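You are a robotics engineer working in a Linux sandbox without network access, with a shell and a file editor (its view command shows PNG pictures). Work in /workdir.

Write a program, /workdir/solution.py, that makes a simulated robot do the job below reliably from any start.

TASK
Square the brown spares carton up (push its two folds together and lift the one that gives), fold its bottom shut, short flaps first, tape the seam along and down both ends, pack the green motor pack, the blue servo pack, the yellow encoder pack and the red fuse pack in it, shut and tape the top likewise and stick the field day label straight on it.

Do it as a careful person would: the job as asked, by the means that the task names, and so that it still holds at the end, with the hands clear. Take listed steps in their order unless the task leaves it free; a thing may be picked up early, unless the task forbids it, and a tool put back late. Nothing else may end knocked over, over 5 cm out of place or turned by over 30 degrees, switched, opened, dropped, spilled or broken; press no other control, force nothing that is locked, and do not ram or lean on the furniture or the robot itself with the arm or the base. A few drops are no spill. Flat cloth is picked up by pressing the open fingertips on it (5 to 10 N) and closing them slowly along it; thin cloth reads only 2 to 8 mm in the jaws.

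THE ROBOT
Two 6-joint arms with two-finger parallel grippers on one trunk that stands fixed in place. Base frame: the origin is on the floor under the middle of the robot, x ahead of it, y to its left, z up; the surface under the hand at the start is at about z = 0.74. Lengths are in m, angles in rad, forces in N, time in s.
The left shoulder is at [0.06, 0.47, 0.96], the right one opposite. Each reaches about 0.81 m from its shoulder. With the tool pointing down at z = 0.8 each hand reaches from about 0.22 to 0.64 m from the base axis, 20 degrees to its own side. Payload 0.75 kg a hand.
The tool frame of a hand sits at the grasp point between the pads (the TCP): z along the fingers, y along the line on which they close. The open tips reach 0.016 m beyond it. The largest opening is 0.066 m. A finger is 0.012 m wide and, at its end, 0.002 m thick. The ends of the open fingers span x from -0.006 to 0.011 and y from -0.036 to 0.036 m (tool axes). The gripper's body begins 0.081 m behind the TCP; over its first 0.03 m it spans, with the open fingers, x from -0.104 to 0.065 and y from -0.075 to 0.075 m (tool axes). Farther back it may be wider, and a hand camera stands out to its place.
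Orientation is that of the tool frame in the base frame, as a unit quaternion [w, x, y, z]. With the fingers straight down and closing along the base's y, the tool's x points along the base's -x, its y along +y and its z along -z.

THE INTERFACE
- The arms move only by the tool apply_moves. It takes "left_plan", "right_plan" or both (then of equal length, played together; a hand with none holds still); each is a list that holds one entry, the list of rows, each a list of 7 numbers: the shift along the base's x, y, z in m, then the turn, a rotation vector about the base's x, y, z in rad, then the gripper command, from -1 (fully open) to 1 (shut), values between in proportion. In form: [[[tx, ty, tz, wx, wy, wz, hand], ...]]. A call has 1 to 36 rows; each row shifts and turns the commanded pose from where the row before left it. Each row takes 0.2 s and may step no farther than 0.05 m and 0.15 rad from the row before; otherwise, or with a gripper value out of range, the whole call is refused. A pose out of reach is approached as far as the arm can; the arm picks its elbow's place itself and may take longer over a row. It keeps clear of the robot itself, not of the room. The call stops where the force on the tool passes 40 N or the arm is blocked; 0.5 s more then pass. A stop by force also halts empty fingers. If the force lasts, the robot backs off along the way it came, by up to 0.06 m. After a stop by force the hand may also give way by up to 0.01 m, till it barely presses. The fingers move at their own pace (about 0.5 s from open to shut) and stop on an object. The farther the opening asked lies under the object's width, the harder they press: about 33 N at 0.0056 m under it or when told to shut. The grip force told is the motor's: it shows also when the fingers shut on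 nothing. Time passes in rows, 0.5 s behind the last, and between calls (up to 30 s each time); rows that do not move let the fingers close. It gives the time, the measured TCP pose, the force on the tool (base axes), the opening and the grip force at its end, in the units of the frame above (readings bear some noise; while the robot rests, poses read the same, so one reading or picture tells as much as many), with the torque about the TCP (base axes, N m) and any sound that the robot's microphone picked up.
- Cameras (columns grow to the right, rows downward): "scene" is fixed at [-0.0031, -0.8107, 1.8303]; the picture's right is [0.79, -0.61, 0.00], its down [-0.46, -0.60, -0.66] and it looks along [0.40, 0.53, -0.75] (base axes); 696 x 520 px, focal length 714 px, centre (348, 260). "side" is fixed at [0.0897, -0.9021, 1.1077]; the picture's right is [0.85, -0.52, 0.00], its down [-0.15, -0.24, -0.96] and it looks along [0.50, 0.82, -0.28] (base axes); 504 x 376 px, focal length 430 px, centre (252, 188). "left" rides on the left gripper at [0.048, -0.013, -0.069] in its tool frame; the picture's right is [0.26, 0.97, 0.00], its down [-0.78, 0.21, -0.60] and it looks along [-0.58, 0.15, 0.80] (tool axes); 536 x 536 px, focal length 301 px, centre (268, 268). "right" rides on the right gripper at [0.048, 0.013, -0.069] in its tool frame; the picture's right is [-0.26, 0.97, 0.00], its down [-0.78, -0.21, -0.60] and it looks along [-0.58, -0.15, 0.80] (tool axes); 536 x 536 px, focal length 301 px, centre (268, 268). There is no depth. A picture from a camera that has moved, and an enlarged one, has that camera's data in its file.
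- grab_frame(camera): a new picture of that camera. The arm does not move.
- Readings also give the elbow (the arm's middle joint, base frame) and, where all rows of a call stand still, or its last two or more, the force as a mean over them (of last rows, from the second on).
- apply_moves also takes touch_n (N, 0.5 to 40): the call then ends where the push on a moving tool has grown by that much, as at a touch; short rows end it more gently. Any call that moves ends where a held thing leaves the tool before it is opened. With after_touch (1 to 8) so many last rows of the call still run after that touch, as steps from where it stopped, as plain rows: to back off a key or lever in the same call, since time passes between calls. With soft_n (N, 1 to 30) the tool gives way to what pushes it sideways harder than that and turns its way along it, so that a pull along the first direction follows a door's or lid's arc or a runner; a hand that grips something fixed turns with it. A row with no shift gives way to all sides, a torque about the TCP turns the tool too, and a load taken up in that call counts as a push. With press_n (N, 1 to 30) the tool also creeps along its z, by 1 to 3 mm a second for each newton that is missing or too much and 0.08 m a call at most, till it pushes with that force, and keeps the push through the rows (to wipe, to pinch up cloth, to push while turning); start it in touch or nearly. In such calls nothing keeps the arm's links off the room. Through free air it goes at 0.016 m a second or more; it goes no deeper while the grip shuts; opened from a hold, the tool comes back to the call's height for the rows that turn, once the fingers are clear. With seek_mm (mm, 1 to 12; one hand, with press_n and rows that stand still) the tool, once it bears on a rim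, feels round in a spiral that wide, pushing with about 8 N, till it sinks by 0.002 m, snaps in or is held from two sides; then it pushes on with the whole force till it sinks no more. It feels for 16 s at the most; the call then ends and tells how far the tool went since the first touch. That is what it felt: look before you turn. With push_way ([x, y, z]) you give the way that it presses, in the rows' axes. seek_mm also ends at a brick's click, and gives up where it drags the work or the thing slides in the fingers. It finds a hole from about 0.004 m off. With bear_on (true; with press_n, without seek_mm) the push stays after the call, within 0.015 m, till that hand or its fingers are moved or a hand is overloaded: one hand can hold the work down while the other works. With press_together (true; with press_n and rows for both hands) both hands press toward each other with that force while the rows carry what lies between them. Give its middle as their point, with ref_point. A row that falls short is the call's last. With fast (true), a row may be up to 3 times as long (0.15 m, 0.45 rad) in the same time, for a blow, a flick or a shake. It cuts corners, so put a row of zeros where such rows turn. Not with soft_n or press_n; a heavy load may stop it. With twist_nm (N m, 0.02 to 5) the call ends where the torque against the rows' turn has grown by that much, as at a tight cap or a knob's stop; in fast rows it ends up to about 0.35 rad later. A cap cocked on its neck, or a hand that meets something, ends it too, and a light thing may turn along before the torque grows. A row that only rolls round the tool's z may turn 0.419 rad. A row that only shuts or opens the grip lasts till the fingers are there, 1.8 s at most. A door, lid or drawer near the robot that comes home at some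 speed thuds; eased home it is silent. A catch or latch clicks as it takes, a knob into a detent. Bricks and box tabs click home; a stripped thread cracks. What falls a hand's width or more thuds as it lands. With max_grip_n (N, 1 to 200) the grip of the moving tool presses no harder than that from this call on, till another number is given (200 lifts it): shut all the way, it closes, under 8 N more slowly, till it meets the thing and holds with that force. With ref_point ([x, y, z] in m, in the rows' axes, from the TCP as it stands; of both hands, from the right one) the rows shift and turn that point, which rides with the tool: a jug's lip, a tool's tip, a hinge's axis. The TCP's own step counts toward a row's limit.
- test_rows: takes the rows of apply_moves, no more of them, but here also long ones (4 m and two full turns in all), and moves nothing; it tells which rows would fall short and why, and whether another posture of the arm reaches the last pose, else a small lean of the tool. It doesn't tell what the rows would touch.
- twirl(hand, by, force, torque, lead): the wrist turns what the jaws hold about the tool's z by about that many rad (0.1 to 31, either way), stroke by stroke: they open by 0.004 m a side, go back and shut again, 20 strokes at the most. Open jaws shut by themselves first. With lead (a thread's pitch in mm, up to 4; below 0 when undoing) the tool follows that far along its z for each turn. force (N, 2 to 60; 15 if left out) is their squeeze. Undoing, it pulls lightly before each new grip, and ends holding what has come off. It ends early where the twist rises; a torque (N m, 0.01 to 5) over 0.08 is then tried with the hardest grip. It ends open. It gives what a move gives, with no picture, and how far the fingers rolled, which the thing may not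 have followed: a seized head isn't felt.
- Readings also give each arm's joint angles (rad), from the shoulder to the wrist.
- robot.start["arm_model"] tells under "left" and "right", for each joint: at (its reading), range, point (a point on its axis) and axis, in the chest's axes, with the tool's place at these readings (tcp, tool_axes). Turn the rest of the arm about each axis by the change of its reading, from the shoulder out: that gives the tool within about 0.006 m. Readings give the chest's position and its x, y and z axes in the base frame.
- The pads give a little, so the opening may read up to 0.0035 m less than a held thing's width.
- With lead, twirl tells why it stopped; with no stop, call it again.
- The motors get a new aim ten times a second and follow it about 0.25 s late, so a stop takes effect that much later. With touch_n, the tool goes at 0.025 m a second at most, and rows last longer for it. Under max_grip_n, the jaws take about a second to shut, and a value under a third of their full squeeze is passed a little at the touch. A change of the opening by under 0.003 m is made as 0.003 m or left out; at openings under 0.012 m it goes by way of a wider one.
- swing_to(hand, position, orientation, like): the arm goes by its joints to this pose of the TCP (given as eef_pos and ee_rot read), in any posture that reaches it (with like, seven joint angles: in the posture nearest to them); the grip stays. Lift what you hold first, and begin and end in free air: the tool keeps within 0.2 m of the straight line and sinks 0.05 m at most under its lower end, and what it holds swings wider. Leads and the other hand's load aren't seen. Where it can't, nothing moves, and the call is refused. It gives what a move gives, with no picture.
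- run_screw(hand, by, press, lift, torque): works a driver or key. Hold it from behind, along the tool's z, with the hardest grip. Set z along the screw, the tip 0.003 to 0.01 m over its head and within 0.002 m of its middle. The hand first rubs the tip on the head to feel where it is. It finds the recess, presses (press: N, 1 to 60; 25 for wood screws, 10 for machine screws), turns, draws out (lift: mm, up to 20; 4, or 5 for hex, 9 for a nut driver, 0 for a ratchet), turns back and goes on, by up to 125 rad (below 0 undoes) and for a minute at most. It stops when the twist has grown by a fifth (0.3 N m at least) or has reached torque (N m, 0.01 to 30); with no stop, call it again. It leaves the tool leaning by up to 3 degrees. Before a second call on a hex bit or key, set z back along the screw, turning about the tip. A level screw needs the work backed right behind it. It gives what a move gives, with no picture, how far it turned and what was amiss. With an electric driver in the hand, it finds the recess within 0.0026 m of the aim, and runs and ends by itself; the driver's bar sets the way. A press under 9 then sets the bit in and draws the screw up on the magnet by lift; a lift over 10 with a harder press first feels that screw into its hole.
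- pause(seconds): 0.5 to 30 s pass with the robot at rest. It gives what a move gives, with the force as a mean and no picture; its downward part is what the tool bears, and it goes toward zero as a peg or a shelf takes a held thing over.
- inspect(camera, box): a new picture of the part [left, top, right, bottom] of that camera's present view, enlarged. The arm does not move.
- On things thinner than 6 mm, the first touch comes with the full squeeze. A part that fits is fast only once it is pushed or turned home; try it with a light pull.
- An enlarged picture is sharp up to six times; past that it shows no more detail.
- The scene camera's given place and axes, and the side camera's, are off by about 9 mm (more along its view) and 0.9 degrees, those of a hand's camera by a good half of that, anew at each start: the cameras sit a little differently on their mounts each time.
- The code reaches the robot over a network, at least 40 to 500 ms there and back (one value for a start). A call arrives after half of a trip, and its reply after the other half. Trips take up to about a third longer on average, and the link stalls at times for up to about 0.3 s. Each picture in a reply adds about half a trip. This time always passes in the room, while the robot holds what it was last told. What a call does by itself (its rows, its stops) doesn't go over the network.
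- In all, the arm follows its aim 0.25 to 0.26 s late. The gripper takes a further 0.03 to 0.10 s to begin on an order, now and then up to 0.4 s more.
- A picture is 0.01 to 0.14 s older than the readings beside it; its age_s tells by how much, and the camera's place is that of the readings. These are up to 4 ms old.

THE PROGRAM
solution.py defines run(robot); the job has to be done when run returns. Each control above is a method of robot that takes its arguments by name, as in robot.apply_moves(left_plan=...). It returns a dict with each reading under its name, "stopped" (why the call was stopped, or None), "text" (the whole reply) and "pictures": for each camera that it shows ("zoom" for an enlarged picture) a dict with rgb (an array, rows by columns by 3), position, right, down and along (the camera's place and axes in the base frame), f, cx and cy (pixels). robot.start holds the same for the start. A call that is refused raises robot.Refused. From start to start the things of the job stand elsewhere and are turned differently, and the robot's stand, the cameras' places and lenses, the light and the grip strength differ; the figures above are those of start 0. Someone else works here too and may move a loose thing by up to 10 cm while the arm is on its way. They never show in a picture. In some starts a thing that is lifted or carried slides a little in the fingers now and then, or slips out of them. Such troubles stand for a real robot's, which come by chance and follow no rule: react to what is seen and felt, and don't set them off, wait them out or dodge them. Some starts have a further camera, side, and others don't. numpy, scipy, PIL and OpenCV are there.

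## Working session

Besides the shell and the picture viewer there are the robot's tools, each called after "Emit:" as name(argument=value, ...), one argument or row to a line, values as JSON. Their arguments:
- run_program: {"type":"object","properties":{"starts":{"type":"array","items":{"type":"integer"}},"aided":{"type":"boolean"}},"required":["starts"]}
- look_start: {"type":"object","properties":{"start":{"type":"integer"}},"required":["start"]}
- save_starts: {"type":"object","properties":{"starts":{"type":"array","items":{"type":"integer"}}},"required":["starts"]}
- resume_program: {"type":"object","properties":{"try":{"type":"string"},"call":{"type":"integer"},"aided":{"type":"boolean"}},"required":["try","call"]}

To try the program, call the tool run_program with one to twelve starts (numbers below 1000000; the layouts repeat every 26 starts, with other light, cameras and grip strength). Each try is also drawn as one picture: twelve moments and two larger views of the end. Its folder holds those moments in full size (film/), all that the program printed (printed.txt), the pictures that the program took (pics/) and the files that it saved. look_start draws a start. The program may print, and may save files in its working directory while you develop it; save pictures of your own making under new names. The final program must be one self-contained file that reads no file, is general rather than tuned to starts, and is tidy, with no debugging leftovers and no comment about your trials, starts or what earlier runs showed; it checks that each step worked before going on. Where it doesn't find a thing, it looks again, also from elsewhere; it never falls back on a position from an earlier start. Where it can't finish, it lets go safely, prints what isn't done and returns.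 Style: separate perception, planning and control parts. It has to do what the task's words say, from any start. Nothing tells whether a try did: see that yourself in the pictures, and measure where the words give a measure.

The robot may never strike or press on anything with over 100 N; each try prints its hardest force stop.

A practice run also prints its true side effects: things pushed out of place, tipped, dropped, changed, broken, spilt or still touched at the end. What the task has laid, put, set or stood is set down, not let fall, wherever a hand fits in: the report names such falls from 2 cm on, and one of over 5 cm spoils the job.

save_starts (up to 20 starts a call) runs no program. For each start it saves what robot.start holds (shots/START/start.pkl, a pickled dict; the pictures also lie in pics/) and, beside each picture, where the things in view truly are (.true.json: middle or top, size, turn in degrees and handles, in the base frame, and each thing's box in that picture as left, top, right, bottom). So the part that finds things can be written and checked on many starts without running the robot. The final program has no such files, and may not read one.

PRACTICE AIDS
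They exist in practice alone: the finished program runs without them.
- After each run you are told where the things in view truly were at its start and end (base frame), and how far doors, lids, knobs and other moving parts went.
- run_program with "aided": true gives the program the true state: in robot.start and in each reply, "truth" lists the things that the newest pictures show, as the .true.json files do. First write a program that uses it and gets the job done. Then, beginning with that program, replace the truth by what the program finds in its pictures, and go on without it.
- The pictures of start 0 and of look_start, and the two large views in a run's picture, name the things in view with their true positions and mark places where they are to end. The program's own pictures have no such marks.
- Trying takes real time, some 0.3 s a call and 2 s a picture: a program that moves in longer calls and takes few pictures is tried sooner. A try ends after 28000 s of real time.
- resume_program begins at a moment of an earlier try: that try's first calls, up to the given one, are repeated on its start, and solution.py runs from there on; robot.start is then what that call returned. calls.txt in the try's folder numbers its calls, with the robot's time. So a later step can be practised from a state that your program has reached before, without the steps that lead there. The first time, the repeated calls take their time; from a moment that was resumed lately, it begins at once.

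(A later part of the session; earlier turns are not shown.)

```bash
cd /workdir && ls && wc -l src/*.py && cat src/j_job.py
```

```text
__pycache__
ba1.py
ba2.py
ba3.py
ba4.py
cal
dry.py
dry.sh
dry2.py
ed.py
exp
fit2.py
fit3.py
fit4.py
fitk.py
ft.py
ft2.py
ft3.py
ft4.py
k2.py
k3.py
k4.py
k5.py
kin.py
lay.py
lg.sh
lib.py
mk.sh
mo.py
mont.py
pics
runs
shots
sm.sh
solution.py
src
src_085
src_091
src_095
src_exp
src_old
st.py
start0
sub.py
summ.py
t1.py
t10.py
t11.py
t12.py
t13.py
t14.py
t15.py
t16.py
t17.py
t18.py
t19.py
t2.py
t20.py
t21.py
t22.py
t23.py
t24.py
t25.py
t26.py
t27.py
t28.py
t29.py
t3.py
t30.py
t31.py
t32.py
t33.py
t34.py
t4.py
t40.py
t41.py
t42.py
t43.py
t44.py
t45.py
t46.py
t47.py
t48.py
t49.py
t5.py
t6.py
t7.py
t8.py
t9.py
t_ik.py
v
   253 src/a_geom.py
   186 src/b_things.py
   161 src/c_view.py
   393 src/d_see.py
   335 src/e_moves.py
   516 src/f_plan.py
   198 src/g_rig.py
   188 src/h_hands.py
   478 src/j_job.py
   166 src/y_dev.py
  2874 total


# ======================================================================
# Control: the job
# ======================================================================


class Job:
    """The steps of the job. Each one checks its result, and can be begun again after trouble."""

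    def __init__(self, robot):
        self.troubles = (Trouble, robot.Refused)
        self.rig = Rig(robot)
        self.planner = Planner({side: self.rig[side].model for side in SIDES}, None)
        self.hands = Hands(self.rig, self.planner)
        self.eyes = Eyes(robot, self.rig)
        self.scout = Scout(self.eyes, self.hands)
        self.work = None  # the frame in which the carton is best worked on
        self.in_hand = None  # the name of what a hand holds, with its grasp
        self.gun_place = None  # the frame in which the tape gun was found
        self.peeled = None  # the way in which a hand holds the label
        self.tries = 0  # how often the present step has been begun before

    @property
    def things(self):
        return self.planner.world.things

    @property
    def carton(self):
        return self.things["carton"]

    def steps(self):
        return [("finding the things", self.scout.survey),
                ("making room", self.make_room),
                ("squaring the carton up", self.square),
                ("standing it bottom up", self.stand),
                ("folding its bottom shut", self.fold),
                ("taping its bottom", self.tape),
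                ("turning it over", self.turn_over),
                ("opening its top wide", self.spread),
                *[("packing the " + TITLES[name], functools.partial(self.pack, name)) for name in PACKS],
                ("folding its top shut", self.fold),
                ("taping its top", self.tape),
                ("sticking the label on", self.label),
                ("clearing the hands", self.finish)]

    def attempt(self, words, step):
        for self.tries in range(5):
            try:
                step()
                return True
            except self.troubles as trouble:
                print("Trouble in %s: %s." % (words, trouble))
                self.recover()
        return False

    def recover(self):
        """Draw the hands clear, and set down what they hold."""
        actions = [functools.partial(self.hands.withdraw, side) for side in SIDES]
        if self.in_hand:
            name, grasp = self.in_hand
            if self.rig[grasp.side].gap < (0.01 if name == "gun" else grasp.block.size[1] - 0.0045):
                self.scout.fallen[name] = vec(*self.rig[grasp.side].pose.p[:2], TABLE)
                self.let_go(grasp.side)
            else:
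                actions.append(self.return_gun if name == "gun" else lambda: self.put(name, grasp, grasp.block))
        for action in actions:
            try:
                action()
            except self.troubles as trouble:
                print("Trouble in drawing clear: %s." % trouble)

    def let_go(self, side):
        self.hands.hold(side)
        self.in_hand = self.planner.world.lifted = None

    def approach(self, name, plan):
        """Bring the hands to the start of the move that plan() gives for a thing, seeing that it still lies there."""
        for _ in range(4):
            move, before = plan(), self.things[name]
            self.hands.begin(move)
            if self.scout.stays(name, list(move.paths)):
                if self.things[name] is not before:
                    move = plan()
                    self.hands.begin(move)
                return move
        raise Trouble("the %s doesn't stay put" % TITLES[name])

    def reach(self, paths, speed=0.15):
        """Go along paths in free air, and make sure to be at their ends."""
        self.rig.go(paths, speed)
        self.rig.settle(list(paths))
        self.expect(paths, 0.008, "a hand is held up on its way")

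    def expect(self, sides, tolerance, complaint):
        if any(self.rig[side].pose.gap(self.rig[side].aim)[0] > tolerance for side in sides):
            raise Trouble(complaint)

    def finish(self):
        for side in SIDES:
            self.hands.rest(side)

    # ---- the packs

    def take(self, name, side, stowing=False):
        grasp = self.approach(name, lambda: self.planner.grasp(name, side, self.things[name], stowing))
        self.reach(part(grasp, 1, 2))
        self.rig.go(part(grasp, 2), 0.06)
        self.expect([side], 0.008, "the hand doesn't get down to the " + TITLES[name])
        self.rig.set_jaws(side, min(grasp.block.size[:2]) - 0.008)
        misses = np.abs(self.rig[side].gap - 0.001 - grasp.block.size[:2])
        if misses.min() > 0.006:
            self.rig.set_jaws(side, grasp.gap)
            raise Trouble("the jaws missed the " + TITLES[name])
        if misses[0] < misses[1] - 0.003:
            grasp = grasp._replace(block=Block(grasp.block.pose, grasp.block.size[[1, 0, 2]]))
        beyond = grasp.block.pose.inv()(self.rig[side].pose.p) - grasp.grip.p
        grasp = grasp._replace(grip=grasp.grip.shifted(X * beyond))
        self.hands.hold(side, Block(Pose(), grasp.block.size), grasp.grip)
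        self.in_hand = name, grasp
        self.planner.world.lifted = name
        self.rig.go({side: grasp.paths[side][1::-1]}, 0.1)
        return grasp

    def lower(self, grasp, path):
        """Set a held pack down along a path, and leave it. It touches down early if it has slid in the jaws."""
        side = grasp.side
        self.hands.travel(side, path)
        self.reach({side: path[1]}, 0.1)
        self.rig.go({side: path[2].pushing(-Z)}, 0.04)
        self.expect([side], 0.024, "the pack doesn't get down to its place")
        self.rig.go({side: path[2].shifted(Z * max(self.rig[side].pose.p[2] - path[2].p[2] - 0.004, 0))})
        self.rig.set_jaws(side, grasp.block.size[1] + 0.009)
        self.let_go(side)
        self.rig.go({side: path[1::-1]}, 0.1)

    def put(self, name, grasp, block):
        self.lower(grasp, descent(block.pose * grasp.grip))
        self.things[name] = block
        self.scout.locate(name, sights=self.scout.sights([grasp.side]))

    def hand_over(self, name, side):
        grasp = self.take(name, side)
        self.put(name, grasp, self.planner.handing_over(name, grasp))

    def park(self, traffic):
        """Move the packs that are in the way."""
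        planner = self.planner
        for _ in range(12):
            names = [name for name in PACKS if planner.in_the_way(name, traffic, self.work)]
            if not names:
                return
            name, side = planner.first_to_move(names)
            if side == "right":
                self.hand_over(name, side)
            else:
                grasp = self.take(name, side)
                self.put(name, grasp, planner.parking(name, grasp, traffic))
        raise Trouble("the packs can't be got out of the way")

    def stow(self, name, shift):
        """Put a pack in its place in the carton, aiming so far off along the seam; returns the sizes of all in there."""
        def plan():
            release = stowed(self.carton, name, sizes)[0].shifted(shift * self.carton.frame.R[:, 1])
            return Move({"right": descent(release * grasp.grip, 0.16)}, 0)

        planner = self.planner
        if not planner.can(planner.grasp, name, "right", self.things[name], True):
            self.hand_over(name, "left")
        grasp = self.take(name, "right", True)
        sizes = {other: block.size for other, block in {**planner.world.packed, name: grasp.block}.items()}
        self.lower(grasp, self.approach("carton", plan).paths["right"])
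        self.things[name] = Block(stowed(self.carton, name, sizes)[1].pose, sizes[name])
        return sizes

    def pack(self, name):
        """Stow a pack, and do it again till it lies where the short flaps will pass it."""
        shift = 0.0
        for _ in range(3):
            sizes = self.stow(name, shift)
            block = self.things[name] = self.scout.look_inside(name) or self.scout.locate(name)
            lying = Block(self.carton.frame.inv() * block.pose, block.size)
            if stowed(self.carton, name, sizes)[1].distance(block.corners()).max() < 0:
                del self.things[name]
                self.planner.world.packed[name] = lying
                return
            shift -= 0.6 * float(np.clip(lying.pose.p[1], -0.01, 0.01))
        raise Trouble("the %s doesn't lie in its place" % TITLES[name])

    # ---- the carton

    def make_room(self):
        """Clear the packs away, and drag the flat carton to where both hands can square it up."""
        planner = self.planner
        self.work = self.work or planner.work_place()
        for _ in range(8):
            way = planner.way(self.carton, planner.squaring_place(self.carton))
            self.park(planner.traffic(way, self.work))
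            if len(way) == 1:
                return
            move = self.approach("carton", lambda: planner.drag(self.carton, way[1]))
            self.rig.go(part(move, 1, 2))
            self.rig.go(part(move, 2, -2), 0.05, 0.25)
            self.rig.go(part(move, -2))
            self.things["carton"] = way[1]
            self.scout.locate("carton")
        raise Trouble("the flat carton doesn't get to its place")

    def square(self):
        if self.scout.locate("carton").angle < rad(86):
            self.raise_walls((0.001, 0.004, -0.002)[self.tries % 3])
            if self.scout.locate("carton").angle < rad(86):
                raise Trouble("the carton doesn't stay square")

    def raise_walls(self, above):
        """Push the two folds together so that the right one rises, and bend the walls on past square till they stay."""
        def push(forces, speed):
            """Push with these forces at these angles; returns how far apart the fingertips then are."""
            rig.go({"left": [at_fold(left, "left", STOP_AT_FOLD, 0, inward=force / 3, down=3) for force in forces.values()],
                    "right": [at_rising_fold(right, rise, force, above=above) for rise, force in forces.items()]}, speed)
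            return norm(rig["left"].pose(TIP) - rig["right"].pose(TIP))

        def rising(low, high):
            return {rise: force for rise, force in FOLD_PUSH.items() if low < rise <= high}

        rig = self.rig
        self.approach("carton", lambda: Move(squaring(self.carton.frame), 0))
        frame, angle = self.carton.frame, math.degrees(self.carton.angle if self.carton.angle > rad(20) else FLAT)
        rig.go({side: at_fold(frame, side, x, 0.015) for side, x in BESIDE_FOLDS.items()})
        rig.go({side: at_fold(frame, side, x, 0, down=2) for side, x in BESIDE_FOLDS.items()}, 0.03)
        left, right = (frame.shifted(Z * (rig[side].pose(TIP)[2] - TABLE)) for side in SIDES)
        rig.go({"left": at_fold(left, "left", BESIDE_FOLDS["left"], 0.004)})
        self.reach({"left": at_fold(left, "left", STOP_AT_FOLD, 0.004),
                    "right": at_rising_fold(right, angle, outside=0.015, above=above)}, 0.05)
        rig.go({"left": at_fold(left, "left", STOP_AT_FOLD, 0, down=3)}, 0.03)
        span = push({angle: 3, **rising(angle, 2)}, 0.04)
        if angle < 20 and span - push(rising(2, 30), 0.02) < 0.005:
            push({2: 6, angle: 0}, 0.04)
            raise Trouble("the fold doesn't give")
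        push(rising(max(angle, 30), 90) or {90: 3}, 0.045)
        rig.go({"right": at_rising_fold(right, 90, 2, 8)})
        rig.go({"left": leaving_fold(left)})
        rig.go({"right": [at_rising_fold(right, rise, 2, 8) for rise in OVERBEND]}, 0.06)
        rig.pause(8)
        rig.go({"right": [at_rising_fold(right, rise, above=0.004) for rise in OVERBEND[::-1]]
                + [at_rising_fold(right, 88, above=0.03), at_rising_fold(right, 88, above=0.08)]}, 0.06)
        self.things["carton"] = Sleeve(frame, rad(88))

    def carry(self, goal, axis, rolls):
        """Take the carton between both hands, and set it down as the goal with their line on this axis."""
        rig = self.rig
        move = self.approach("carton", lambda: self.planner.carry(clamp_axis(self.carton), axis, rolls)[0])
        self.reach(part(move, 1, 2))
        rig.go(part(move, 2, 4), 0.05)
        if abs(norm(rig["left"].pose(TIP) - rig["right"].pose(TIP)) - 2 * END) > 0.015:
            raise Trouble("the hands haven't got the carton between them")
        rig.go(part(move, 4, -3), 0.06, 0.4)
        rig.go(part(move, -3, -2), 0.04)
        rig.go(part(move, -2), 0.1)
        self.things["carton"] = goal
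        self.scout.locate("carton")

    def slide(self, frame):
        goal = self.carton.moved(frame)
        self.carry(goal, clamp_axis(goal), (0,))

    def arrange(self, least=1.0):
        """Slide the carton back to its work place if it has strayed."""
        for slack in (least, least + 0.5, least + 1):
            distance, angle = self.carton.frame.gap(self.work)
            if distance > 0.015 * slack or angle > rad(5 * slack):
                self.slide(self.work)

    def stand(self):
        if isinstance(self.carton, Sleeve):
            self.carry(Carton(self.work, True, (0, 0, 0, 0)), self.work.shifted(Z * (FLAP + TALL / 2)), (90,))

    def turn_over(self):
        if self.carton.inverted:
            self.arrange()
            goal = Carton(self.work, False, (0, 0, 0, 0))
            self.carry(goal, clamp_axis(goal), (180, -180))

    def bend(self, bending, seconds, tolerance, flaps, rest):
        """Bend two flaps, giving up where they jam, and hold them for a while; returns their angles as they then rest."""
        self.arrange(1 if self.tries else 1.7)
        move = self.approach("carton", lambda: self.planner.on_flaps(bending, self.carton))
        self.reach(part(move, 1, 2))
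        last = len(move.paths["left"]) - 3
        for k in range(2, last, 2):
            self.rig.go(part(move, k, min(k + 2, last)), 0.045)
            self.expect(SIDES, tolerance, "a flap jams")
        self.rig.pause(seconds)
        self.rig.go(part(move, last), 0.08)
        angles = np.degrees(self.carton.flaps)
        angles[flaps] = rest
        self.things["carton"] = self.carton.folded(*angles)
        return np.degrees(self.scout.locate("carton").flaps[flaps])

    def spread(self):
        rest = -STAY * spread_angle(self.carton)
        if self.scout.locate("carton").flaps[LONG_FLAPS].max() > rad(-30):
            if self.bend(spreading, 3, 0.03, LONG_FLAPS, rest).max() > rest + 26:
                raise Trouble("a long flap doesn't stay out")

    def fold(self):
        self.spread()
        if self.bend(folding_short, 10, 0.018, SHORT_FLAPS, 90).min() < 60:
            raise Trouble("a short flap doesn't stay down")
        if self.bend(folding_long, 8, 0.025, LONG_FLAPS, 48).min() < 28:
            raise Trouble("a long flap doesn't stay down")

    # ---- the tape

    def set_gun_right(self):
        """See that the gun lies so that it can be taken; after a fall it may not."""
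        rig, planner = self.rig, self.planner
        for _ in range(4):
            gun = self.scout.locate("gun")
            self.gun_place = self.gun_place or gun.frame
            if gun.up > 0 and planner.can(planner.gun_grasp, self.carton.moved(self.work)):
                return
            move = self.approach("gun", lambda: planner.gun_hoisting(self.gun_place)[0])
            self.reach(part(move, 1, 3))
            rig.set_jaws("right", gun.handle.size[1 if self.things["gun"].up else 2])
            rig.go(part(move, 3, -2), 0.06, 0.3)
            rig.set_jaws("right", move.gap)
            rig.go(part(move, -2), 0.08)
            self.things["gun"] = Gun(planner.gun_hoisting(self.gun_place)[1])
        raise Trouble("the tape gun doesn't lie so that it can be taken")

    def take_gun(self):
        grasp = self.approach("gun", lambda: self.planner.gun_grasp(self.carton))
        self.reach(part(grasp, 1, 2))
        self.rig.go(part(grasp, 2), 0.05)
        self.rig.set_jaws("right", 0)
        if abs(self.rig["right"].gap - self.things["gun"].handle.size[1]) > 0.0045:
            self.rig.set_jaws("right", grasp.gap)
            raise Trouble("the jaws missed the tape gun")
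        self.hold_gun(grasp)
        self.rig.go(part(grasp, 1, 2), 0.08)
        self.hold_gun(grasp._replace(grip=sagged(grasp.grip, 0.5)))

    def hold_gun(self, grasp):
        self.hands.hold("right", Gun(Pose()), grasp.grip, GUN_WEIGHT, GUN_BALANCE)
        self.in_hand = "gun", grasp
        self.planner.world.lifted = "gun"

    def sight_gun(self):
        """See how the gun lies in the hand, which the left hand faces."""
        hand, grasp = self.rig["right"].pose, self.in_hand[1]
        gun = find_held_gun([self.eyes.read(self.eyes.view(camera)) for camera in ("left", "scene")],
                            Gun(hand * grasp.grip.inv()))
        if gun is None:
            raise Trouble("the tape gun is not to be seen in the hand")
        self.hold_gun(grasp._replace(grip=gun.frame.inv() * hand))

    def return_gun(self):
        move = self.planner.gun_return(self.gun_place, self.in_hand[1].grip)
        path = move.paths["right"]
        self.hands.travel("right", path[1:])
        self.reach({"right": path[1]})
        self.rig.go({"right": path[2]}, 0.04)
        self.things["gun"] = Gun(move.frame)
        self.let_go("right")
        self.rig.go({"right": path[2].shifted(-Z * 0.002)})
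        self.rig.set_jaws("right", move.gap)
        self.rig.go({"right": path[1::-1]}, 0.1)

    def roll(self, run, speed, spin=0.6):
        self.rig.go({"right": taping(self.carton, self.in_hand[1].grip, [run])}, speed, spin)

    def meet(self, run):
        """Press the roller on an end of the carton, and take the carton to be where the roller comes to rest."""
        arm, roller = self.rig["right"], self.in_hand[1].grip.inv()(GUN_ROLLER)
        seam = self.carton.frame.R[:, 1]
        for _ in range(3):
            self.roll(run, 0.03)
            beyond = (arm.pose(roller) - arm.aim(roller)) @ seam
            self.things["carton"] = self.carton.moved(self.carton.frame.shifted(beyond * seam))
            if abs(beyond) < 0.003:
                break

    def run_tape(self):
        """Hold the flaps shut with the left hand, and run the gun up one end, along the seam and down the other end."""
        def plan():
            return Move({"right": taping(self.carton, self.in_hand[1].grip), "left": holding_flaps(self.carton)}, MAX_GAP)

        rig = self.rig
        self.approach("carton", plan)
        self.sight_gun()
        self.hands.begin(plan())
        holding = holding_flaps(self.carton)
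        rig.go({"left": holding[1]})
        rig.go({"left": holding[2]}, 0.05)
        self.things["carton"] = self.carton.folded(90, 90, 90, 90)
        self.reach({"right": taping(self.carton, self.in_hand[1].grip, ["come"])}, 0.06)
        self.meet("meet near end")
        self.roll("climb", 0.03)
        aside = holding_aside(self.carton)
        rig.go({"left": rig["left"].aim.slack().shifted(Z * 0.03 + self.carton.frame.R[:, 1] * 0.01)}, 0.06)
        rig.set_jaws("left", 0)
        rig.go({"left": aside}, 0.06)
        self.roll("run", 0.04)
        self.roll("round", 0.02)
        rig.settle(["right"], tries=1)
        self.meet("meet far end")
        self.roll("cut", 0.02, 0.2)
        rig.go({"left": aside[0].shifted(Z * 0.05)}, 0.06)
        self.roll("leave", 0.12)

    def tape(self):
        if not self.in_hand:
            self.set_gun_right()
            self.arrange()
            self.take_gun()
        self.run_tape()
        self.return_gun()
        self.scout.locate("carton")
        if not all(tape_shown(self.scout.look_at_end(side), self.carton, side) for side in SIDES):
            raise Trouble("the tape doesn't run all along the seam and down both ends")

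    # ---- the label

    def peel(self):
        """Pinch the label's free end, and draw it off the feeder."""
        planner = self.planner
        self.scout.locate("feeder")
        goal = planner.labelling_place()
        if goal is not self.carton:
            self.slide(goal.frame)
        self.scout.locate("feeder", [planner.labelling()[0].side])
        way = self.approach("feeder", lambda: planner.labelling()[0])
        self.reach(part(way, 1, 2))
        self.reach(part(way, 2, 3), 0.04)
        self.rig.set_jaws(way.side, 0)
        self.rig.go(part(way, 3), 0.03)
        self.hands.hold(way.side, Block(Pose(-Z * 0.025), LABEL + Z * 0.05), label_grip(20, way.flip, way.skew))
        self.peeled = way

    def stick(self, way):
        """Lay the label down, and press it on with the other hand as the first one lets go."""
        def plan():
            return Move({side: laying(label_place(self.carton, side), way.flip, way.skew)}, 0)

        rig, side, other = self.rig, way.side, OTHER[way.side]
        path = self.approach("carton", plan).paths[side]
        self.reach({side: path[1]}, 0.05)
        rig.go({side: path[2:4]}, 0.03)
        self.hands.hold(side)
        dabs = [dabbing(label_place(self.carton, side), x, way.tilt) for x in (0.031, 0.005, -0.033)]
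        self.hands.travel(other, [dabs[0][0].shifted(Z * 0.05)] + sum(dabs, []), 0.03, other_stays=True)
        rig.go({other: dabs[0] + dabs[1][:2]}, 0.04)
        rig.set_jaws(side, 0.008)
        self.peeled = None
        rig.go({side: path[4:]}, 0.03)
        rig.go({other: dabs[1][2:] + dabs[2] + [dabs[2][0].shifted(Z * 0.08)]}, 0.04)

    def label(self):
        if not self.peeled and (not self.tries or self.scout.look_at_label() is None):
            self.peel()
        if self.peeled:
            self.stick(self.peeled)
        askew = self.scout.look_at_label()
        if askew is None:
            raise Trouble("the label is not on the carton")
        if askew > rad(10):
            raise Trouble("the label is not straight")


def run(robot):
    job = Job(robot)
    steps = job.steps()
    for k, (words, step) in enumerate(steps):
        if not job.attempt(words, step):
            print("Not done: " + ", ".join(words for words, _ in steps[k:]) + ".")
            return
    print("The job is done.")
```

```bash
cd /workdir && cat src/e_moves.py
```

```text
# ======================================================================
# Planning: the paths on which the hands work on the things. Angles given as plain numbers are in degrees.
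# ======================================================================

MAX_GAP = 0.066
TIP = vec(0.0025, 0, 0.016)  # the point between the fingertips, in the tool frame
CAMERA, CAMERA_AIM = vec(0.048, 0, -0.069), 31  # where a hand's camera sits, and how far off the tool's z it sees best


def tip_at(R, point):
    return Pose(point - R @ TIP, R)


def lean(toward, tilt):
    """The tool's axes when it leans back from upright toward a direction; the jaws close across that direction."""
    way, c, s = heading(bearing(toward)), math.cos(rad(tilt)), math.sin(rad(tilt))
    return axes_zx(-s * way - c * Z, c * way - s * Z)


def watching(target, toward, distance, slant):
    """The pose from which a hand's camera looks at a target, standing off toward a direction."""
    eye = target - distance * lean(toward, slant)[:, 2]
    R = lean(toward, slant - CAMERA_AIM)
    return Pose(eye - R @ CAMERA, R)


# For the left hand (the right one mirrors it): its place, the point of the table that it points at, and its roll.
SURVEY = (((0.36, 0.34, 1.08), (0.38, 0.33), 0), ((0.25, 0.35, 1.05), (0.45, 0.3), -30),
          ((0.3, 0.2, 1.15), (0.58, 0), 0), ((0.36, 0.14, 1.12), (0.42, -0.12), 0),
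          ((0.4, 0.18, 1.1), (0.4, 0.14), 0), ((0.5, 0.22, 0.98), (0.56, 0.08), 0),
          ((0.5, 0.32, 1.0), (0.42, 0.12), -70), ((0.42, 0.12, 0.95), (0.44, 0.05), -110),
          ((0.34, 0.13, 0.97), (0.5, 0.16), -60), ((0.28, 0.28, 0.96), (0.44, 0.15), 70),
          ((0.44, 0.15, 1.0), (0.38, 0.1), 100), ((0.46, 0.4, 1.04), (0.45, 0.2), 120),
          ((0.36, 0.55, 1.08), (0.44, 0.58), 20), ((0.45, 0.58, 1.06), (0.45, 0.6), -60))


def surveying(side, shoulder):
    """Poses from which a hand's camera sees the table from many sides; the two hands keep out of each other's way."""
    poses, mirror = [], vec(1, SIGN[side], 1)
    for place, target, roll in SURVEY[::SIGN[side]]:
        way = mirror * (vec(*target, TABLE) - place)
        poses.append(Pose(mirror * place, turn(way, SIGN[side] * rad(roll))
                          @ axes_zx(way, (shoulder - mirror * place) * (1, 1, 0))))
    return poses


def dragging(start, goal, spot, shoulder, tilt, force=6):
    """Fingertips pressed on a spot of the flat carton take it from one place to another."""
    frames = [start.middle.toward(goal.middle, k) for k in np.linspace(0, 1, 5)]
    toward = frames[2].inv()(shoulder) - spot
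    poses = [frame * tip_at(lean(toward, tilt), spot + Z * 0.009) for frame in frames]
    pulls = [0.5 * force * unit(b.p - a.p + 1e-6) for a, b in zip(poses, poses[1:])]
    return ([poses[0].shifted(Z * 0.09), poses[0].shifted(Z * 0.012), poses[0].pushing(-Z * force)]
            + [pose.pushing(pull - Z * force) for pose, pull in zip(poses[1:], pulls)]
            + [poses[-1].shifted(Z * 0.012), poses[-1].shifted(Z * 0.09)])


def at_fold(frame, side, x, z, tilt=40, inward=0.0, down=0.0):
    """Shut fingers that point at one of the lying carton's two outer folds."""
    way = SIGN[side] * frame.R[:, 0]
    R = axes_zy(way * math.tan(rad(tilt)) - Z, -frame.R[:, 0])
    return tip_at(R, frame((x, 0, z))).pushing(inward * way - down * Z)


def at_rising_fold(frame, angle, inward=0.0, down=0.0, outside=0.0, above=0.0):
    x, z = vec(LONG / 2 + outside, 0.002 + above) + SHORT * heading(rad(angle))[:2]
    return at_fold(frame, "right", x, z, 40 - 0.3 * min(angle, 60), inward, down)


FOLD_PUSH = {2: 18, 8: 18, 15: 17, 30: 12, 50: 7, 70: 4, 90: 3}  # the force with which the fold is pushed at each angle
OVERBEND = (100, 112, 125, 134)
STOP_AT_FOLD = -LONG / 2 - 0.006  # where the left fingers stand, for the carton to be pushed against
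BESIDE_FOLDS = {"left": -LONG / 2 - 0.022, "right": LONG / 2 + SHORT + 0.022}


def squaring(frame):
    """The outline of both hands' moves in squaring the carton up."""
    paths = {side: [at_fold(frame, side, x, z) for z in (0.1, 0.004)] for side, x in BESIDE_FOLDS.items()}
    paths["left"] += [at_fold(frame, "left", STOP_AT_FOLD, 0.004)] + leaving_fold(frame)
    paths["right"] += [at_rising_fold(frame, angle) for angle in (2, 30, 60, 90) + OVERBEND]
    return paths


def leaving_fold(frame):
    return [at_fold(frame, "left", -0.13, 0.035), at_fold(frame, "left", -0.26, 0.14)]


def clamp_axis(carton):
    """The line on which both hands hold the carton between them: the y axis of this frame."""
    if isinstance(carton, Sleeve):
        return carton.middle * flat_pose(0, 0, carton.rise[2] / 2 + BOARD, math.pi / 2)
    return carton.frame.shifted(Z * (0.095 if carton.inverted else 0.084))


def fork(side, axis, roll, out=0.0, force=0.0, tilt=13):
    """Parted fingertips on one end of the carton; the y axis of the frame runs from hand to hand."""
    way = SIGN[side] * axis.R[:, 1]
    R = turn(axis.R[:, 1], rad(roll)) @ lean(way, 90 - tilt * math.cos(rad(roll)))
    return tip_at(R, axis.p + way * (END + out)).pushing(-force * way)


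def carrying(side, start, goal, first, roll, tilt, over, force):
    """One hand's part in moving the carton between both hands, rolling it over on the way or else sliding it."""
    def pose(axis, done, out=0.0, push=0.0, up=0.0):
        return fork(side, axis.shifted(Z * up), first + done * roll, out, push, tilt)

    ends = [Pose((*end.p[:2], TABLE + 0.16), end.R) if roll else end for end in (start, goal)]
    return ([pose(start, 0, 0.04, up=over), pose(start, 0, 0.022, up=0.01), pose(start, 0, 0.003), pose(start, 0, 0, force)]
            + [pose(ends[0].toward(ends[1], k), k, 0, force) for k in np.linspace(0, 1, 9)]
            + [pose(goal, 1, 0, force, -0.002), pose(goal, 1, 0.022, up=0.01), pose(goal, 1, 0.04, up=over)])


def on_flap(carton, way, angle, radius, off, shift=0.0):
    """A point by the flap that hinges toward a direction: so far from the hinge and off its outer face; and its normal."""
    short = abs(way @ carton.frame.R[:, 1]) > 0.5
    hinge = carton.frame((0, shift, carton.hinge - INSET * short)) + way * ((END if short else SIDE) - BOARD / 2)
    c, s = math.cos(rad(angle)), math.sin(rad(angle))
    normal = c * way + s * Z
    return hinge + radius * (c * Z - s * way) + off * normal, normal


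# The paths on the flaps have two poses on the way in and three on the way out. The hand leans by so much more than usual.


def folding_short(carton, side, more):
    """Bends a short flap far into the carton, so that it stays down. The hand rights itself to clear the hinge.

    The light carton follows fingertips that slide on it. So they keep to one spot near the flap's edge till it is level,
    and then take a new one nearer the hinge.
    """
    way = SIGN[side] * carton.frame.R[:, 1]

    def pose(angle, radius, force=0.0):
        point, normal = on_flap(carton, way, angle, radius, 0.005)
        return tip_at(lean(way, np.interp(angle, (100, 150), (31, 15)) + more), point).pushing(-force * normal)

    start = pose(min(math.degrees(carton.flaps[SIDES.index(side)]), 0) - 20, 0.06)
    return ([start.shifted(Z * 0.08), start]
            + [pose(angle, 0.06, min(angle / 4, 4)) for angle in np.linspace(0, 90, 7)]
            + [pose(65, 0.06), pose(45, 0.06), pose(45, 0.036)]
            + [pose(angle, 0.036, 7) for angle in np.linspace(66, 156, 7)]
            + [pose(100, 0.036), pose(55, 0.036), pose(55, 0.036).shifted(Z * 0.09)])


def folding_long(carton, side, more):
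    """Folds a long flap down: the left hand the far one, the right hand the near one.

    The leaning fingers cross, so that they meet the flaps' edges right opposite each other and don't turn the carton.
    """
    way = SIGN[side] * carton.frame.R[:, 0]
    R = lean(SIGN[side] * carton.frame.R[:, 1], 45 + 10 * SIGN[side] + more)
    first = min(math.degrees(carton.flaps[2 + SIDES.index(side)]), 0) - 8

    def pose(angle, force=0.0):
        edge, _ = on_flap(carton, way, angle, FLAP, 0, 0.05 - SIGN[side] * CROSS)
        c, s = math.cos(rad(max(angle, 0))), math.sin(rad(max(angle, 0)))
        return tip_at(R, edge + (0.021 * s + 0.01 * c) * way + (0.006 * s - 0.021 * c) * Z).pushing(
            -force * (c * way + s * Z))

    start = pose(first).shifted(way * 0.014)
    return ([start.shifted(Z * 0.07), start]
            + [pose(angle, np.interp(angle - first, (0, 45), (1, 6))) for angle in np.linspace(first, 90, 10)]
            + [pose(70), pose(30), pose(30).shifted(Z * 0.06)])


CROSS = 0.018


def spread_angle(carton):
    """How far the long flaps are bent outward: for a hand to fit between them, and at the top to reach into the carton."""
    return 28 if carton.inverted else 85


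def spreading(carton, side, more):
    """Bends a long flap outward. The hand keeps high till it is past the short flap."""
    way, widest = SIGN[side] * carton.frame.R[:, 0], spread_angle(carton)

    def pose(angle, force=0.0):
        point, normal = on_flap(carton, way, -angle, np.interp(angle, (0, 35, 70), (0.056, 0.061, 0.056)), -0.004,
                                0.068 - SIGN[side] * 0.02)
        tilt = np.interp(angle, (20, 70), (39, 49)) if side == "left" else 25
        return tip_at(lean(SIGN[side] * carton.frame.R[:, 1], tilt + more), point).pushing(force * normal)

    start, end = pose(-max(math.degrees(carton.flaps[2 + SIDES.index(side)]), 0)).shifted(-way * 0.015), pose(widest / 2 - 15)
    return ([start.shifted(Z * 0.07), start]
            + [pose(angle, np.interp(angle, (0, 25), (1.5, 5))) for angle in np.linspace(0, widest, 6)]
            + [pose(0.7 * widest), end, end.shifted(Z * 0.08)])


def holding_flaps(carton):
    """The open left fingers press both long flaps flat."""
    pose = carton.frame * tip_at(lean(heading(rad(75)), 55), vec(0, 0.04, carton.top + 0.005))
    return [pose.shifted(Z * 0.12), pose.shifted(Z * 0.05), pose.pushing(-Z * 12)]


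def holding_aside(carton):
    """The shut left fingers keep the far flap down, beside the tape's way."""
    pose = carton.frame * tip_at(lean(heading(rad(52)), 62), vec(0.05, 0.05, carton.top + 0.005))
    return [pose.shifted(Z * 0.035), pose.shifted(Z * 0.003), pose.pushing(-Z * 9)]


def gun_grip(tilt=31):
    """The right hand's pose in the gun's frame."""
    return Pose((-0.037, -0.018, -0.008), lean(-X, tilt))


def sagged(grip, times=1.0):
    """The grip once the lifted gun has sagged in the jaws."""
    return grip.toward(Pose((0.005, -0.002, 0.001), turn(Y, rad(6))).inv() * grip, times)


def fetching(pose):
    """The way down to the lying gun."""
    return [pose.shifted(Z * 0.17), pose.shifted(Z * 0.055), pose]


def hoisting(gun, place, sign, tilts, shoulder):
    """A fallen gun is lifted by the end of its handle till it hangs, stood on its roller, and laid down at a place.

    It pivots in the jaws; one that stood on edge is rolled over at the end. Three poses lead to the grip, and two away.
    """
    def pose(point, across, tilt):
        return Pose(point, turn(across, rad(tilt)) @ axes_zy(-Z, sign * across))

    def over_place(x, z):
        return pose(place((x, tail[1], z)), place.R[:, 1], np.interp(z, (0.05, 0.25), tilts[1:]))

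    tail, length = vec(-0.135, -0.018, 0), 0.284
    taken = pose(np.maximum(gun.frame(tail), (-9, -9, TABLE + 0.021)), gun.frame.R[:, 1 if gun.up else 2], tilts[0])
    out = (taken.p - shoulder) * (1, 1, 0)
    arc = [over_place(0.02 - length * math.sin(angle), length * math.cos(angle) - GUN_LEVEL)
           for angle in np.radians((-6, 8, 22, 40, 60))] + [over_place(tail[0], 0 if gun.up else 0.01)]
    laid = arc[-1].turned(turn(place.R[:, 0], 0 if gun.up else rad(45)))
    drawn = descent(laid, 0.035)[0]
    return ([taken.shifted(Z * 0.15), taken.shifted(Z * 0.04), taken,
             taken.shifted(Z * 0.34 - unit(out) * max(norm(out) - 0.45, 0)), arc[0].shifted(Z * 0.085)]
            + arc + [laid, drawn, drawn.shifted(Z * 0.1)])


# The roller's way over the carton: its place along the seam and over the top, the gun's slope, and the forces with
# which it presses along the seam and down. The hand rests between these runs.
NEAR, FAR = -END - ROLLER_RADIUS, END + ROLLER_RADIUS
TAPE_RUNS = {
    "come": ((NEAR - 0.03, 0.04, 62, 0, 0), (NEAR - 0.018, -0.053, 70, 0, 0)),
    "meet near end": ((NEAR, -0.053, 70, 5, 0),),
    "climb": ((NEAR, -0.015, 68, 5, 0), (NEAR, 0, 66, 3, -2), (NEAR + 0.004, 0.02, 63, 0, -2), (0.015 - END, 0.02, 60, 1, 0),
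              (0.018 - END, ROLLER_RADIUS, 60, 0, 8), (-0.05, ROLLER_RADIUS, 60, 0, 8)),
    "run": ((0.04, ROLLER_RADIUS, 45, 0, 8), (0.098, ROLLER_RADIUS, 30, 0, 8)),
    "round": ((0.108, ROLLER_RADIUS, 25, 0, 4), (END + 0.003, 0.011, 25, 0, 1), (FAR + 0.007, 0.004, 25, 0, 0),
              (FAR + 0.007, -0.008, 25, 0, 0)),
    "meet far end": ((FAR, -0.008, 25, -4, 0),),
    "cut": ((FAR, -0.025, 26, -4, 0), (FAR, -0.05, 36, -4, 0), (FAR, -0.056, 55, -3, 0), (FAR + 0.01, -0.065, 55, 0, 0),
            (FAR + 0.025, -0.05, 55, 0, 0)),
    "leave": ((FAR + 0.028, 0.03, 55, 0, 0), (0.05, 0.07, 60, 0, 0), (-0.15, 0.06, 60, 0, 0))}


def taping(carton, grip, runs=TAPE_RUNS):
    """The right hand's path for these runs of a taping."""
    seam = carton.frame.R[:, 1]

    def pose(place, height, slope, forward, down):
        roller, (c, s, _) = carton.frame((0, place, carton.top + height)), heading(rad(slope))
        R = axes_zx(-carton.frame.R[:, 0], -c * seam - s * Z)
        return (Pose(roller - R @ GUN_ROLLER, R) * grip).pushing(forward * seam - down * Z, roller)

    return [pose(*point) for run in runs for point in TAPE_RUNS[run]]


def pack_grip(size, tilt=8):
    """The hand's pose in a pack's frame: the jaws close along its y, and the hand leans toward its x."""
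    return tip_at(lean(X, tilt), Z * (size[2] / 2 - 0.016))


# The packs go in two stacks in the middle of the carton, where the short flaps pass them. For each: how far its middle
# is from the seam, and how far it may be off along the seam.
LAYOUT = {"green": (0.029, 0.005), "blue": (0.031, 0.014), "yellow": (0.033, 0.01), "red": (0.036, 0.014)}


def stowed(carton, name, sizes):
    """A pack's frame as the hand lets go of it in the carton, and the block of the room that it then has to lie in.

    It goes on the lower stack. On the floor it lies along the seam and goes in tilted, for the hand to clear the wall;
    on top it lies across.
    """
    levels = {1: FLOOR, -1: FLOOR}
    for other in itertools.takewhile(name.__ne__, PACKS):
        levels[min(levels, key=levels.get)] += sizes[other][2]
    half, size, (across, play) = min(levels, key=levels.get), sizes[name], LAYOUT[name]
    on_top = levels[half] > FLOOR
    lying = carton.frame * flat_pose(half * across, 0, levels[half] + size[2] / 2, rad(180 if on_top else -90))
    tilt = 0.0 if on_top else rad(10)
    return (lying.turned(turn(carton.frame.R[:, 1], -half * tilt)).shifted(Z * tilt * size[1] / 2),
            Block(lying, size + 2 * (vec(0.011, play, 0.006) if on_top else vec(play, 0.011, 0.006))))


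def descent(pose, height=0.09):
    """The way down to a pose along the tool's own axis."""
    return [pose.shifted(-pose.R[:, 2] * height), pose.shifted(-pose.R[:, 2] * 0.03), pose]


def label_grip(pitch, flip, skew=0):
    """The hand's pose in the label's frame as it pinches the free end."""
    R = turn(Z, rad(skew)) @ axes_zx(vec(1, 0, -math.tan(rad(pitch))), flip * Y)
    return tip_at(R, vec(0.018 - LABEL[0] / 2, 0, -0.003))


def label_place(carton, side):
    """Where a hand lays the label: on the near flap, with the free end toward itself."""
    return carton.frame * flat_pose(-0.032, 0, carton.top, -SIGN[side] * math.pi / 2)


def peeling(label, flip, skew):
    """Three poses to the label's free end, and three away with it."""
    pose = label * label_grip(20, flip, skew)
    back = -unit(pose.R[:, 2] * (1, 1, 0))
    return ([pose.shifted(0.05 * back + 0.1 * Z), pose.shifted(0.04 * back), pose]
            + [pose.shifted(label.R @ vec(-x, 0, z)) for x, z in ((0.03, 0.015), (0.08, 0.06), (0.08, 0.14))])


def laying(place, flip, skew):
    """Four poses lower the hanging label so that its far end lands first; in three more the fingers draw off it."""
    R = label_grip(35, flip, skew).R

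    def pose(height, back=0.0):
        return place * tip_at(R, vec(LABEL[0] / 2 - math.sqrt(0.075 ** 2 - min(height, 0.05) ** 2) - back, 0, height))

    return [pose(0.1), pose(0.055), pose(0.03), pose(0.004), pose(0.006, 0.02), pose(0.015, 0.05), pose(0.08, 0.09)]


def dabbing(place, x, tilt):
    """Parted fingertips press the label on, leaning toward its far end."""
    pose = place * tip_at(lean(X, tilt), X * x)
    return [pose.shifted(Z * 0.015), pose.pushing(-Z * 8), pose.shifted(Z * 0.015)]
```

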